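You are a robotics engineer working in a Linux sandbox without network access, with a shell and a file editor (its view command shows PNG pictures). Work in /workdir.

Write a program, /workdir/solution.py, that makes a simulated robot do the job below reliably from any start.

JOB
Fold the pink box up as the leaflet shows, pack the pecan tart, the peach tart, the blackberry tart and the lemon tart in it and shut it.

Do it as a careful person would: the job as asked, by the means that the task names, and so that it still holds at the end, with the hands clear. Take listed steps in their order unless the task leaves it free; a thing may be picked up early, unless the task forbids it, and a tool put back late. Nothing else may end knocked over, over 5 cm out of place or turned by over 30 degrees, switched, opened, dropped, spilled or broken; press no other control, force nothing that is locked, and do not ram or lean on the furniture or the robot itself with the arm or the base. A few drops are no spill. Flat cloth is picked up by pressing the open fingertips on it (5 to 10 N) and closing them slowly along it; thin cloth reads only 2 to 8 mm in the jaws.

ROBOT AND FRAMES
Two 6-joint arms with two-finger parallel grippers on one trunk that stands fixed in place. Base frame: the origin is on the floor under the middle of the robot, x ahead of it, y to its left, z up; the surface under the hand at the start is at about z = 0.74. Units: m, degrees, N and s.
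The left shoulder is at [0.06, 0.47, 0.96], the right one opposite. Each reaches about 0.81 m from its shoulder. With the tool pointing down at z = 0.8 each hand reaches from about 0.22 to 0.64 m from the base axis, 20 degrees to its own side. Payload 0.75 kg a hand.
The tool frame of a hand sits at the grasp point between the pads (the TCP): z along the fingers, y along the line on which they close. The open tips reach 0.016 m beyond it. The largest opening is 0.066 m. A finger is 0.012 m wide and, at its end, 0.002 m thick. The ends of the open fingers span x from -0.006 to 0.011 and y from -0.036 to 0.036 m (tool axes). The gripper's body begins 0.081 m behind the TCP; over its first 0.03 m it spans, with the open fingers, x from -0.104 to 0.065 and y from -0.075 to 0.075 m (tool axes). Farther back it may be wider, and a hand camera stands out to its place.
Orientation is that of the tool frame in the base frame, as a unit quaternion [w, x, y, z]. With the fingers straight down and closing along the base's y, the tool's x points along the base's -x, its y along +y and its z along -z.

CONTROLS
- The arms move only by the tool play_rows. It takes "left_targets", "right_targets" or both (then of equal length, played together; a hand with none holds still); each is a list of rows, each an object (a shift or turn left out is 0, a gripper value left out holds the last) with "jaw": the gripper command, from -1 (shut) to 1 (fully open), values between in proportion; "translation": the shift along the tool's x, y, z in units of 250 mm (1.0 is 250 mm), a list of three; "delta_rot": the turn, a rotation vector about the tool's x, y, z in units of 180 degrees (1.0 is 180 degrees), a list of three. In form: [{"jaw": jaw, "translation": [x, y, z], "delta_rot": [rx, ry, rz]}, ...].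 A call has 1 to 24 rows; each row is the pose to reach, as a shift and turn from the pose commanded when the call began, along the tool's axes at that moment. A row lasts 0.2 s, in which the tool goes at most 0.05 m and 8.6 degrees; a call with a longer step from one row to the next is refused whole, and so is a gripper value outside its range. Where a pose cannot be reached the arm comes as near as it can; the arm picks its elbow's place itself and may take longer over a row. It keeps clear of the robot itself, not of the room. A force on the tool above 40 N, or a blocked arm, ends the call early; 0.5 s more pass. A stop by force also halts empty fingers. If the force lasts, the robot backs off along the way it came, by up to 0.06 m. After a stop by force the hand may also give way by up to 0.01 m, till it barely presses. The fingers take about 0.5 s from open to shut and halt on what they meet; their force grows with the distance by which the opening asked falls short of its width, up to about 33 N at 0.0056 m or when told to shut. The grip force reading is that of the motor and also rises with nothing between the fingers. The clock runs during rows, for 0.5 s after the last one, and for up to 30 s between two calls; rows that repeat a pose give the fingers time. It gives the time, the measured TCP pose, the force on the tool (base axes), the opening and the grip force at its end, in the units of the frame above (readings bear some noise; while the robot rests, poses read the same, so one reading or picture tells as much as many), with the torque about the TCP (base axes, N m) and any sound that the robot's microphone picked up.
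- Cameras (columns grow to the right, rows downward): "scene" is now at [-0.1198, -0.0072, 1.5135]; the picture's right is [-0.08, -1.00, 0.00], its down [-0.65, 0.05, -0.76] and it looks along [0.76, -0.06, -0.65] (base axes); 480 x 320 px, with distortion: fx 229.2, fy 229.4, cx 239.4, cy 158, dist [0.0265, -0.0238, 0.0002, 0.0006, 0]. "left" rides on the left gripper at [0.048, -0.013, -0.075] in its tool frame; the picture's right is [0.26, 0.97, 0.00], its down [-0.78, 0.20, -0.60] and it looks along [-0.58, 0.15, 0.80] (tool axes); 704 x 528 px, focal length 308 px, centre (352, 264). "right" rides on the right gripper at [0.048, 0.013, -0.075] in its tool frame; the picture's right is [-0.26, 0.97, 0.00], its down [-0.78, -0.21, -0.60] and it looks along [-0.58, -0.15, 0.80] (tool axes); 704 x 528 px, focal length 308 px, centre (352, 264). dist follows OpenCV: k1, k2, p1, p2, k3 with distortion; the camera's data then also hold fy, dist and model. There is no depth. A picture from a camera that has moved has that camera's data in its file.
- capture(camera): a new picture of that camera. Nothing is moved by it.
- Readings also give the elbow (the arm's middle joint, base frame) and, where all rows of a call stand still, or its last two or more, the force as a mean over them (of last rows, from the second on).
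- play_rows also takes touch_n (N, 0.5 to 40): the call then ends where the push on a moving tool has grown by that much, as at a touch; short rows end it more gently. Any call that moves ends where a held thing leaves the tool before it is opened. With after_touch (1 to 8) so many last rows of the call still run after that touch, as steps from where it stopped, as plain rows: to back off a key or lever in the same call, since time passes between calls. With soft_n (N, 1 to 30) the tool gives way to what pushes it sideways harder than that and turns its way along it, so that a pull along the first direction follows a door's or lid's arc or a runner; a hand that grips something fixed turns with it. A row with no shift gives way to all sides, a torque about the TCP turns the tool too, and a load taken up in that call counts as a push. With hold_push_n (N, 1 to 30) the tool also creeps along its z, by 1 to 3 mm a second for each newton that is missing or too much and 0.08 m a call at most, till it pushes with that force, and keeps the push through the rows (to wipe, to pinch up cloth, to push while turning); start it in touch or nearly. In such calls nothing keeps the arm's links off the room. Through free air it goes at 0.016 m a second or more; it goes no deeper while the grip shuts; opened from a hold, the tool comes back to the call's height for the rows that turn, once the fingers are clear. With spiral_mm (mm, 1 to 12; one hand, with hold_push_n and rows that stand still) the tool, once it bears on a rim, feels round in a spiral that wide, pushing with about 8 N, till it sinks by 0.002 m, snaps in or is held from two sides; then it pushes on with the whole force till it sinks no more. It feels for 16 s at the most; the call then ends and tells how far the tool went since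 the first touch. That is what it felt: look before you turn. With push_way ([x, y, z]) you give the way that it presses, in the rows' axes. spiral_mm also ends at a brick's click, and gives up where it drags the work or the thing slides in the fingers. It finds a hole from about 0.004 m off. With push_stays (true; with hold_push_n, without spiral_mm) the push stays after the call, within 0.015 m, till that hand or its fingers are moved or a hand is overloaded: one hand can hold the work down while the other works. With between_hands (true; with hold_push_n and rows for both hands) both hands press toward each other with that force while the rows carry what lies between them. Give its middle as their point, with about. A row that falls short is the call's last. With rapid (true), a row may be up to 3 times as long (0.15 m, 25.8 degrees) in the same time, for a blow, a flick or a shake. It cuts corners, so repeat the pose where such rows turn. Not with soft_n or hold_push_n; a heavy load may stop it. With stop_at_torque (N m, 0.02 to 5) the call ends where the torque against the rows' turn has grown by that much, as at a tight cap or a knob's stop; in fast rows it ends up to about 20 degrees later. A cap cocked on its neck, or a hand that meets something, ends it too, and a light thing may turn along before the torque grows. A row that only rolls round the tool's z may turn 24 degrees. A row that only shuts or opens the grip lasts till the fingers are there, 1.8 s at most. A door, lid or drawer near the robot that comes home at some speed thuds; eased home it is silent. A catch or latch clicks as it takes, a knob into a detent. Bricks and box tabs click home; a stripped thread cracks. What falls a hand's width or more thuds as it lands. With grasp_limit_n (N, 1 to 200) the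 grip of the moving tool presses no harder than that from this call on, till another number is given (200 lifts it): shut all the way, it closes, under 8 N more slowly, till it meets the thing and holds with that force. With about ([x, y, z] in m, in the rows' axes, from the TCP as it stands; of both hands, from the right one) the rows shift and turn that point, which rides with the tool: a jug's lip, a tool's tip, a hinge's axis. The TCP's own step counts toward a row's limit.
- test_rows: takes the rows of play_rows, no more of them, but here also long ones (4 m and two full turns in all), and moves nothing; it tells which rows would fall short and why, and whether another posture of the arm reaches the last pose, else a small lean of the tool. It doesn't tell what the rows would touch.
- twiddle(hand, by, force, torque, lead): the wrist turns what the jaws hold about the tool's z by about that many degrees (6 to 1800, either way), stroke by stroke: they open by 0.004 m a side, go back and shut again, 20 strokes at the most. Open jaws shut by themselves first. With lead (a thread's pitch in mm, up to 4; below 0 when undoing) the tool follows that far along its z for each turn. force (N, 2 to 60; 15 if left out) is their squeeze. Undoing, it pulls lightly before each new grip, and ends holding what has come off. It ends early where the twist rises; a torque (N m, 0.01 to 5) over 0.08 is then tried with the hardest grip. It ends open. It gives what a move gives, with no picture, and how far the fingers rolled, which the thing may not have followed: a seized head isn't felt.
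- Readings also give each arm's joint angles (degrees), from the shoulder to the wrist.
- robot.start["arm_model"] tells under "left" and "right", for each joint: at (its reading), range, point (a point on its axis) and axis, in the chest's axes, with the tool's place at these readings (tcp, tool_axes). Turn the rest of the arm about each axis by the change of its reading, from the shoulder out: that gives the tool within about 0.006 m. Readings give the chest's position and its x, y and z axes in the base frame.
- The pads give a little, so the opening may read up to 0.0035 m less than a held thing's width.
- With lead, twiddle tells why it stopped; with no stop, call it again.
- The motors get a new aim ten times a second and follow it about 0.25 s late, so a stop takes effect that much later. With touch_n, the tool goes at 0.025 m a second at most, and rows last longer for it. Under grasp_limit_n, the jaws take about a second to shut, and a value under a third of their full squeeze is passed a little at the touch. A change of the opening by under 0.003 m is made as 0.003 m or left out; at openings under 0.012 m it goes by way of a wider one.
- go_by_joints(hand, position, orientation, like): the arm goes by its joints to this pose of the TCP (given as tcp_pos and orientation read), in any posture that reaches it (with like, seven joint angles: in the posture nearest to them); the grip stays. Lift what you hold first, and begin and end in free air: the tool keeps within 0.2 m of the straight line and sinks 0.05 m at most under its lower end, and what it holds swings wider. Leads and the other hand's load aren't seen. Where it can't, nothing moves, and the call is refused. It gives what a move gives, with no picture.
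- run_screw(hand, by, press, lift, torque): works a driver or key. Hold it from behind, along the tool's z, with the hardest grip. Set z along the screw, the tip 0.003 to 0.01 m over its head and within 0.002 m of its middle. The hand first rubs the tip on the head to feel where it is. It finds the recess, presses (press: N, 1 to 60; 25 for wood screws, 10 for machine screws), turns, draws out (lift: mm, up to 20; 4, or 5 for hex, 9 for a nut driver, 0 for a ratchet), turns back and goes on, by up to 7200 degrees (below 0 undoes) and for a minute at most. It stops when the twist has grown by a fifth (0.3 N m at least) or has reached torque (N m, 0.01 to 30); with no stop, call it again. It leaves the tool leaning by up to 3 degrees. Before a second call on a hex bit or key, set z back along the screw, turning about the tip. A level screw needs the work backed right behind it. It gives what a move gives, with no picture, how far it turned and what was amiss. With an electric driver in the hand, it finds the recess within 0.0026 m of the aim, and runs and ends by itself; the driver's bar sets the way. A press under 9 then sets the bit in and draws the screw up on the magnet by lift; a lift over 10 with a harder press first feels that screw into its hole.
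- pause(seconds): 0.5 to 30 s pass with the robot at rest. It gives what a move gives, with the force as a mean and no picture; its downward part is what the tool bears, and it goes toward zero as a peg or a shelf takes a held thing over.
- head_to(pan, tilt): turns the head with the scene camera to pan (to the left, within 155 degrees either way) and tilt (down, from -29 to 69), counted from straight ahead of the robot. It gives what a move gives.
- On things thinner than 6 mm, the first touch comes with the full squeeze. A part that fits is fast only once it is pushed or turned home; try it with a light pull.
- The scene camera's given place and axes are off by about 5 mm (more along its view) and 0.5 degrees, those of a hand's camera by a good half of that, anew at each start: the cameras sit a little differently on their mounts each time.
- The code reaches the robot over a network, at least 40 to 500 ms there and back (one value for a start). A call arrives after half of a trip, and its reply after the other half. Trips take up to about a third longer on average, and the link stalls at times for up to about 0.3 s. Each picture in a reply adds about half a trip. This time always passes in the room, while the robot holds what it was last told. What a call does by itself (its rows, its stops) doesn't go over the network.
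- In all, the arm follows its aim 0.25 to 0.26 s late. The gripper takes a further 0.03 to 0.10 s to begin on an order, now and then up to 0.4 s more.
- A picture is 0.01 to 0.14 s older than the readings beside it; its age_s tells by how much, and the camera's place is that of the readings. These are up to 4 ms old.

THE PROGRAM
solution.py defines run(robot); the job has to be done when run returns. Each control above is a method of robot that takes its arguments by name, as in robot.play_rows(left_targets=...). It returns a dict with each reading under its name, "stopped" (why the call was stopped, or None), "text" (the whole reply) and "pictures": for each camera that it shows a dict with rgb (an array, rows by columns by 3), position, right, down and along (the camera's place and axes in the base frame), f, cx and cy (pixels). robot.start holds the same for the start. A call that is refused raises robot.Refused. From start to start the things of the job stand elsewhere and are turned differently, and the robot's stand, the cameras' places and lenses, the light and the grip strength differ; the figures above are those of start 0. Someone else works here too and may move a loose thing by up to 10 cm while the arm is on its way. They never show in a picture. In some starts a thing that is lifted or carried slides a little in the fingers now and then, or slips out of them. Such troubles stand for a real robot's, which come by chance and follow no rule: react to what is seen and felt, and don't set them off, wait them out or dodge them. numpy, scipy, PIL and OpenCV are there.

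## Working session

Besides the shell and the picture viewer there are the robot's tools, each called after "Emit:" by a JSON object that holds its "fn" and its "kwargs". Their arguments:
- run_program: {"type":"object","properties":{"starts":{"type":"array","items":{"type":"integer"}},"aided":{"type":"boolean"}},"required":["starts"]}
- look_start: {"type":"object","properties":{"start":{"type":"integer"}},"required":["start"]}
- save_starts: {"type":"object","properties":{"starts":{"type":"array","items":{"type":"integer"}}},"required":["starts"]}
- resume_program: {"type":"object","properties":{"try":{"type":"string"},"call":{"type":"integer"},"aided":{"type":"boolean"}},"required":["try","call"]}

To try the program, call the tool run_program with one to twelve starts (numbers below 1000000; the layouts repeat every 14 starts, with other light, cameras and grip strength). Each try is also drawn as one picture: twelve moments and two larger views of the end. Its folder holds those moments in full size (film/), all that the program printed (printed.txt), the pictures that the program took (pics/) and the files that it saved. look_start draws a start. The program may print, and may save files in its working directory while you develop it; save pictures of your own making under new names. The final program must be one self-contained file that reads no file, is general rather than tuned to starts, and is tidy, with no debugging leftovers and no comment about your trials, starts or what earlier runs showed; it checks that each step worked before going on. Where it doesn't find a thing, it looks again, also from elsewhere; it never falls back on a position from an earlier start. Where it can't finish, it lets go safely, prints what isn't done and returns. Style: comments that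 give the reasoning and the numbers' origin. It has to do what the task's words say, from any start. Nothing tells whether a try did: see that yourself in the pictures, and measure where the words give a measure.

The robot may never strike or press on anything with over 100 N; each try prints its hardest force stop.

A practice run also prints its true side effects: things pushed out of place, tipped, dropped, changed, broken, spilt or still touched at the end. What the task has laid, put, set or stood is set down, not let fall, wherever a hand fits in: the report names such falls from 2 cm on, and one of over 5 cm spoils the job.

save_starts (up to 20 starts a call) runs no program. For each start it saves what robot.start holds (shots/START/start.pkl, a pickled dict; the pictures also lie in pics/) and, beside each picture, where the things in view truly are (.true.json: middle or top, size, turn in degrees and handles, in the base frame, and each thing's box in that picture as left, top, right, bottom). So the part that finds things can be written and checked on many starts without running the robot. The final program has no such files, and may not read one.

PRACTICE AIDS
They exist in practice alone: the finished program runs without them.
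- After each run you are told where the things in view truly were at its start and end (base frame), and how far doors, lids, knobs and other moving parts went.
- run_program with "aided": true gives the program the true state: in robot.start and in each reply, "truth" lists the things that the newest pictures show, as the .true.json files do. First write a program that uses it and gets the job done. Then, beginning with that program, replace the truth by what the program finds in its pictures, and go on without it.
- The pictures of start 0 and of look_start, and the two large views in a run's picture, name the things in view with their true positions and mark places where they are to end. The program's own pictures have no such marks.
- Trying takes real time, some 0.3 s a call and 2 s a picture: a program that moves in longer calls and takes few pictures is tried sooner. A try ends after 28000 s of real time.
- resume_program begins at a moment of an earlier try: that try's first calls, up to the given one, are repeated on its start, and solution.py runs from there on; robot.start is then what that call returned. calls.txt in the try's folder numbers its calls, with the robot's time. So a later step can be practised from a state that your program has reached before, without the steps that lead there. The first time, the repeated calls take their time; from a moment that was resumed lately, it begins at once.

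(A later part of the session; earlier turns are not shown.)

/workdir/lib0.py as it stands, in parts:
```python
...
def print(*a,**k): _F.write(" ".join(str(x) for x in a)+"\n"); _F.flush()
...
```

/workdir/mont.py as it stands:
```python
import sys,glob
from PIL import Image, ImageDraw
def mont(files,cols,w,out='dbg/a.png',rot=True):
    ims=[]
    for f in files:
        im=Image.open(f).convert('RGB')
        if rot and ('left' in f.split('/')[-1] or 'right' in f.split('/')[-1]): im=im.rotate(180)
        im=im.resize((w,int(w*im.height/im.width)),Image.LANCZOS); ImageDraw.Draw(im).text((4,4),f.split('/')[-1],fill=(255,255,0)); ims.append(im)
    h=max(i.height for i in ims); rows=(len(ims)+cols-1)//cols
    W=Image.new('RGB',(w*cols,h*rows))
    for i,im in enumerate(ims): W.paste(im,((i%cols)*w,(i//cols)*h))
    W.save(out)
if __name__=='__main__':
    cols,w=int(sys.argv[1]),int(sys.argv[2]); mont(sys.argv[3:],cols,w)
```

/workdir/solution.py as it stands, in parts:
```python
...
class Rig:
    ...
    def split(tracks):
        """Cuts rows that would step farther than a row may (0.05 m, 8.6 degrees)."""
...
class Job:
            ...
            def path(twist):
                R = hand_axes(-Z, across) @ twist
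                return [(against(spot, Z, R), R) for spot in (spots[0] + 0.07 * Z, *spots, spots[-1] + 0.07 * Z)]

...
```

View /workdir/dbg/last101.png

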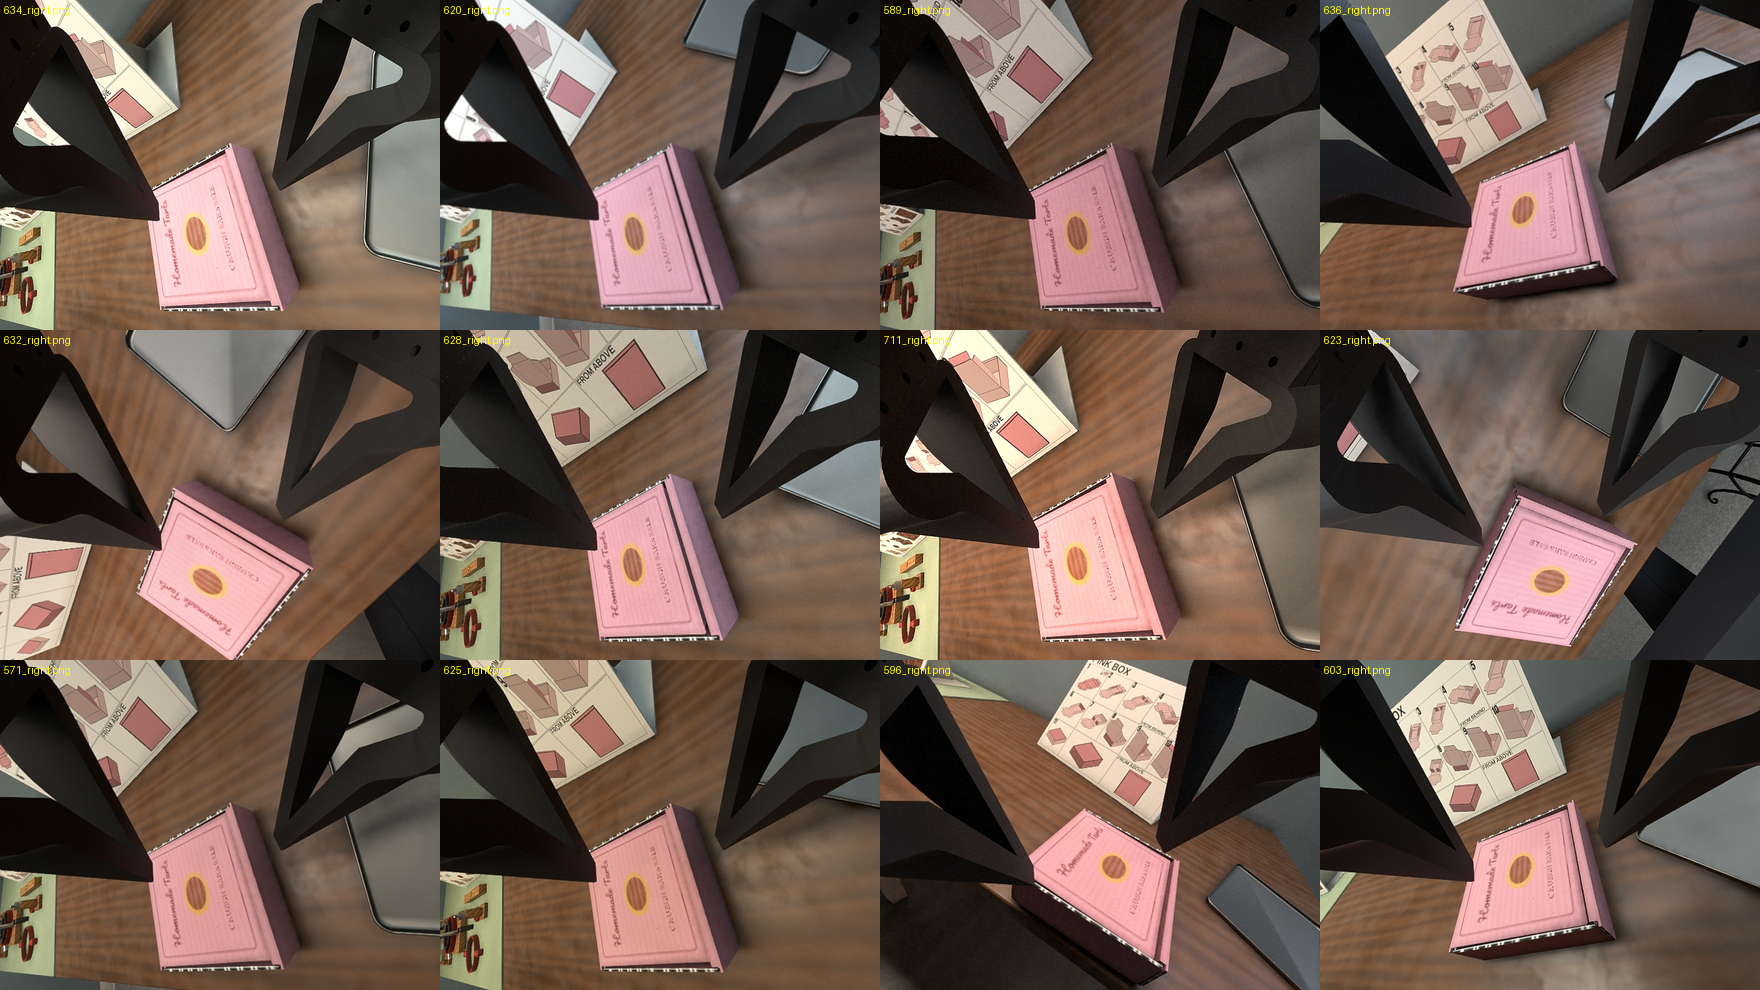

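View /workdir/dbg/seq112.png

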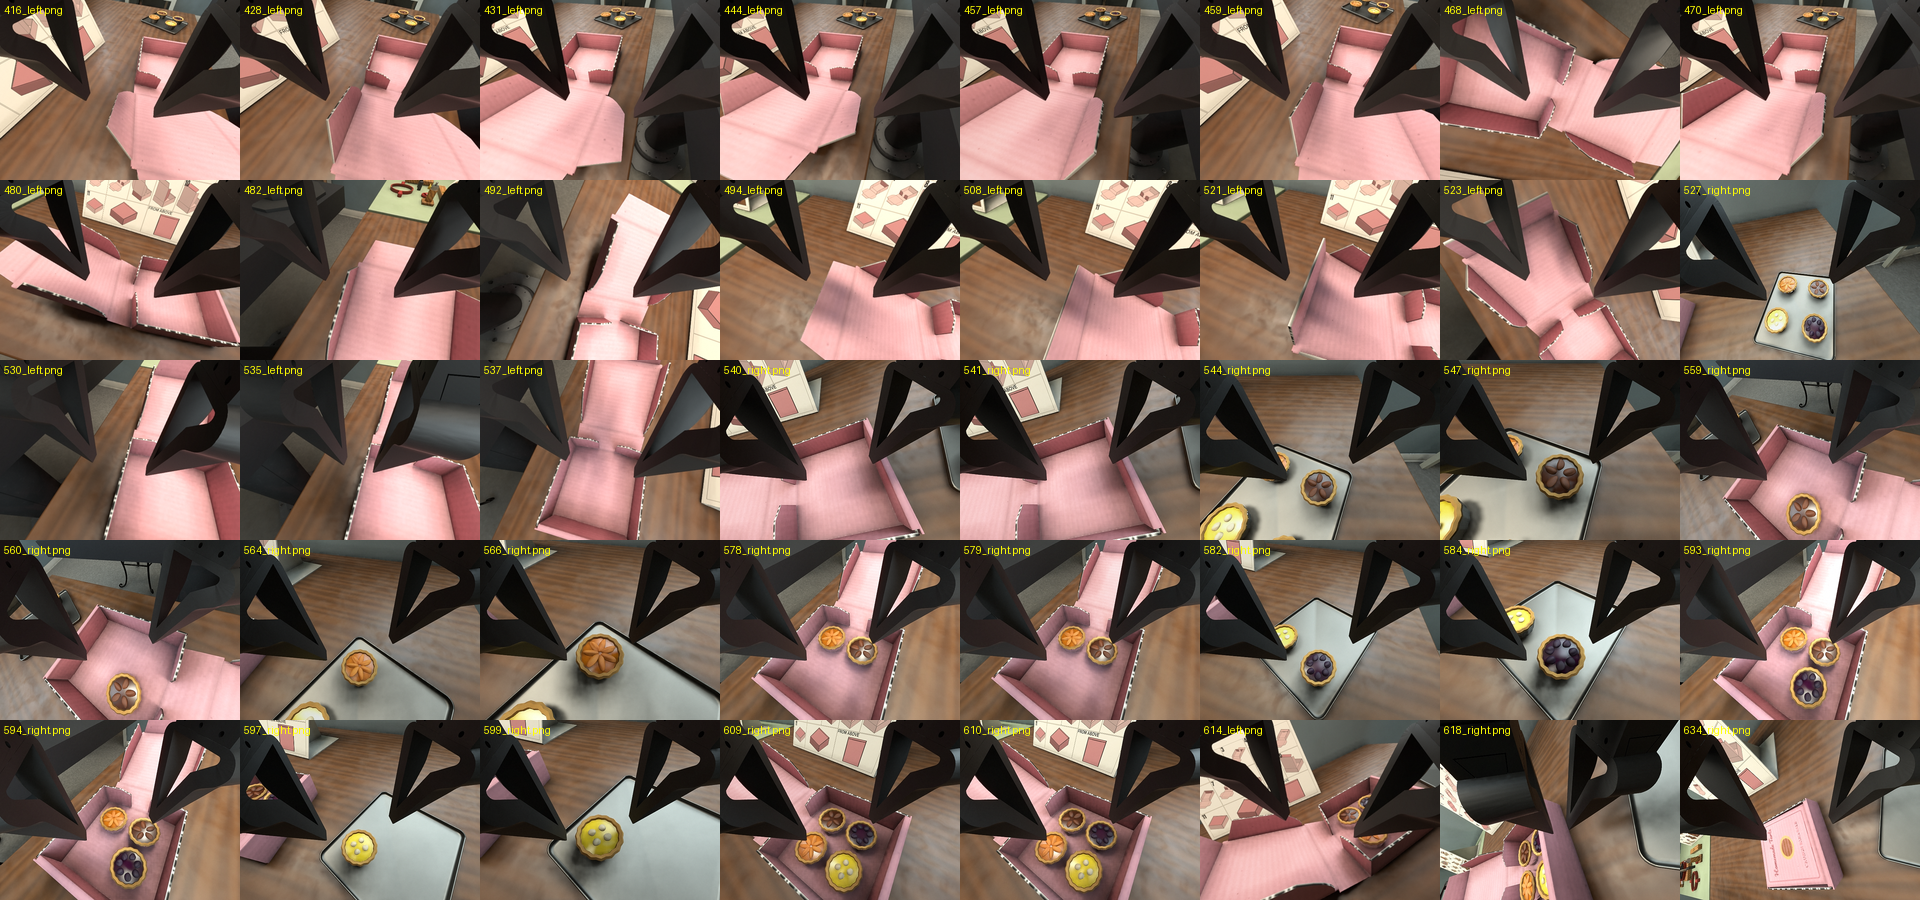

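```bash
cd /workdir && python3 - <<'E'
import glob,os
from mont import mont
fs=[]
for d in sorted(glob.glob('runs/101_start*')):
    p=sorted(glob.glob(d+'/pics/*.png'),key=lambda f:int(os.path.basename(f).split('_')[0]))
    # last pair of consecutive right-camera pictures = check after the fourth tart
    n=lambda f:int(os.path.basename(f).split('_')[0])
    k=[i for i in range(1,len(p)) if 'right' in p[i] and 'right' in p[i-1] and n(p[i])-n(p[i-1])==1]
    fs.append(p[k[-1]]); print(p[k[-1]],[os.path.basename(x) for x in p[k[-1]+1:]])
mont(fs,4,440,out='dbg/tarts101.png')
E
grep -nE "open\(|pickle|np\.load|imread|truth|start ?[0-9]+|TODO|debug" solution.py | head; cmp solution.py runs/101_start125/solution.py && echo same
```

```text
runs/101_start112/pics/610_right.png ['614_left.png', '618_right.png', '634_right.png']
runs/101_start113/pics/597_right.png ['600_left.png', '605_right.png', '620_right.png']
runs/101_start114/pics/565_right.png ['568_left.png', '572_right.png', '589_right.png']
runs/101_start115/pics/610_right.png ['613_left.png', '617_right.png', '620_right.png', '636_right.png']
runs/101_start116/pics/607_right.png ['611_left.png', '615_right.png', '632_right.png']
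runs/101_start117/pics/604_right.png ['608_left.png', '612_right.png', '628_right.png']
runs/101_start119/pics/687_right.png ['690_left.png', '694_right.png', '711_right.png']
runs/101_start120/pics/596_right.png ['599_left.png', '603_right.png', '621_right.png', '623_right.png']
runs/101_start121/pics/545_right.png ['549_left.png', '553_right.png', '571_right.png']
runs/101_start123/pics/601_right.png ['605_left.png', '609_right.png', '625_right.png']
runs/101_start124/pics/570_right.png ['573_left.png', '577_right.png', '594_right.png', '596_right.png']
runs/101_start125/pics/580_right.png ['583_left.png', '587_right.png', '603_right.png']
same
```

View /workdir/dbg/tarts101.png

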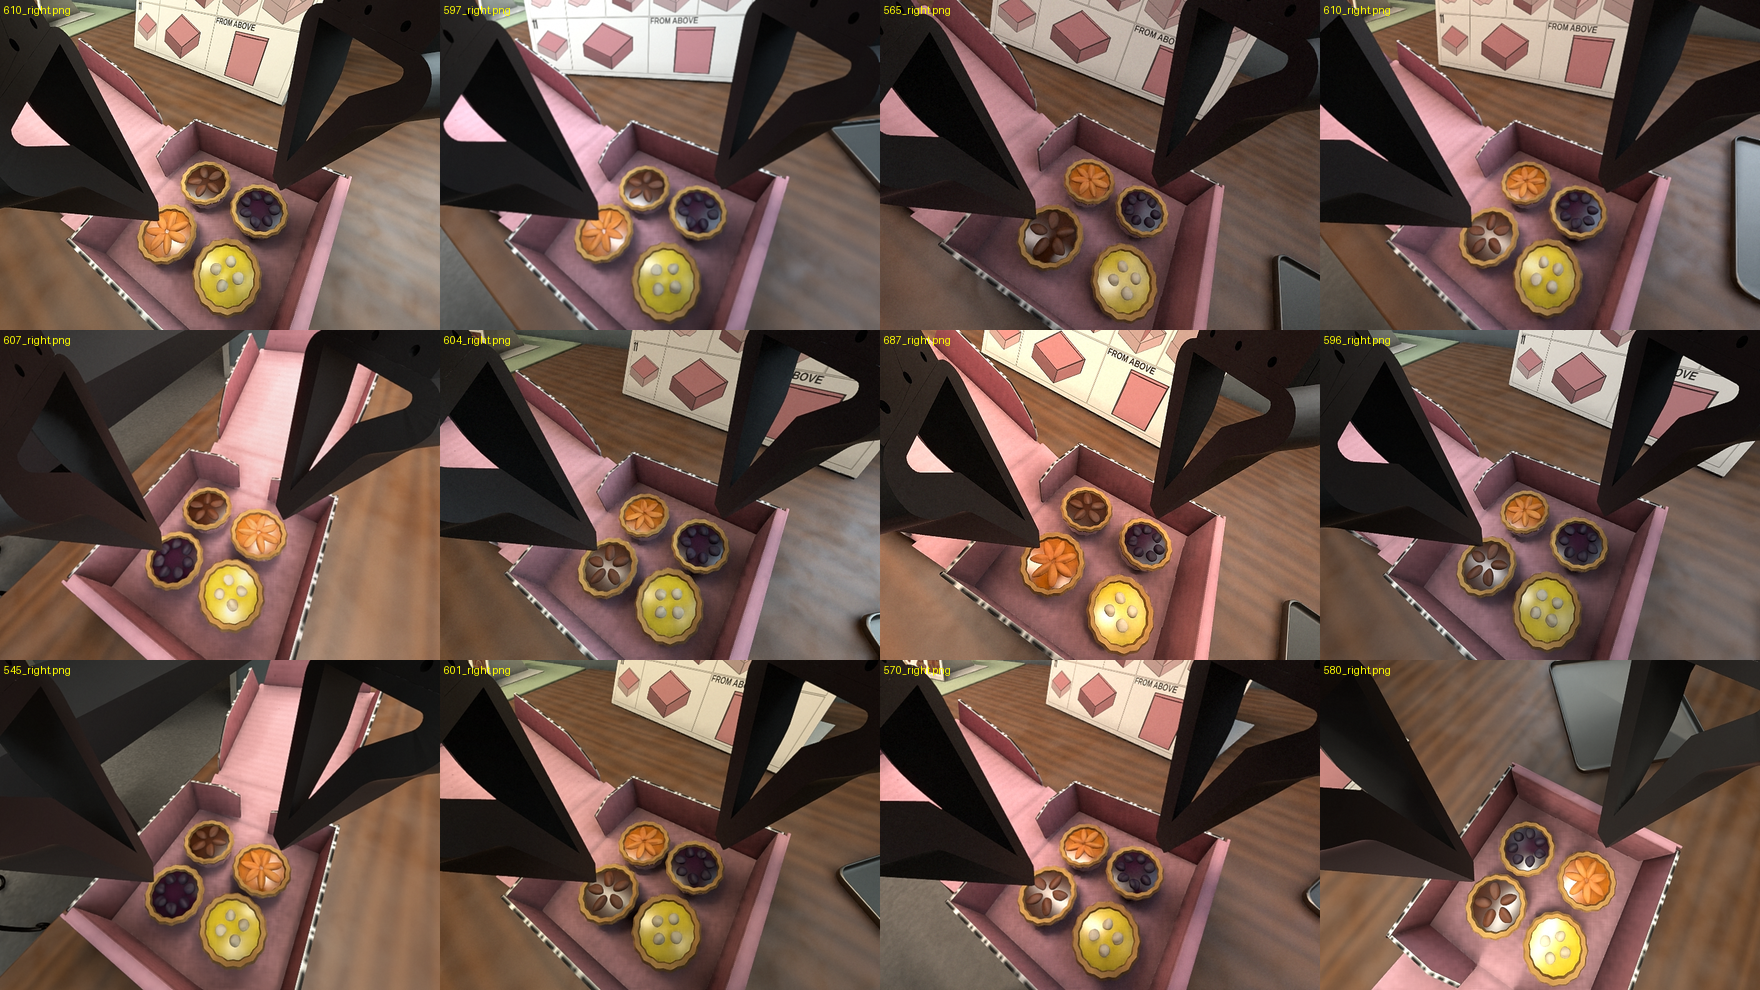

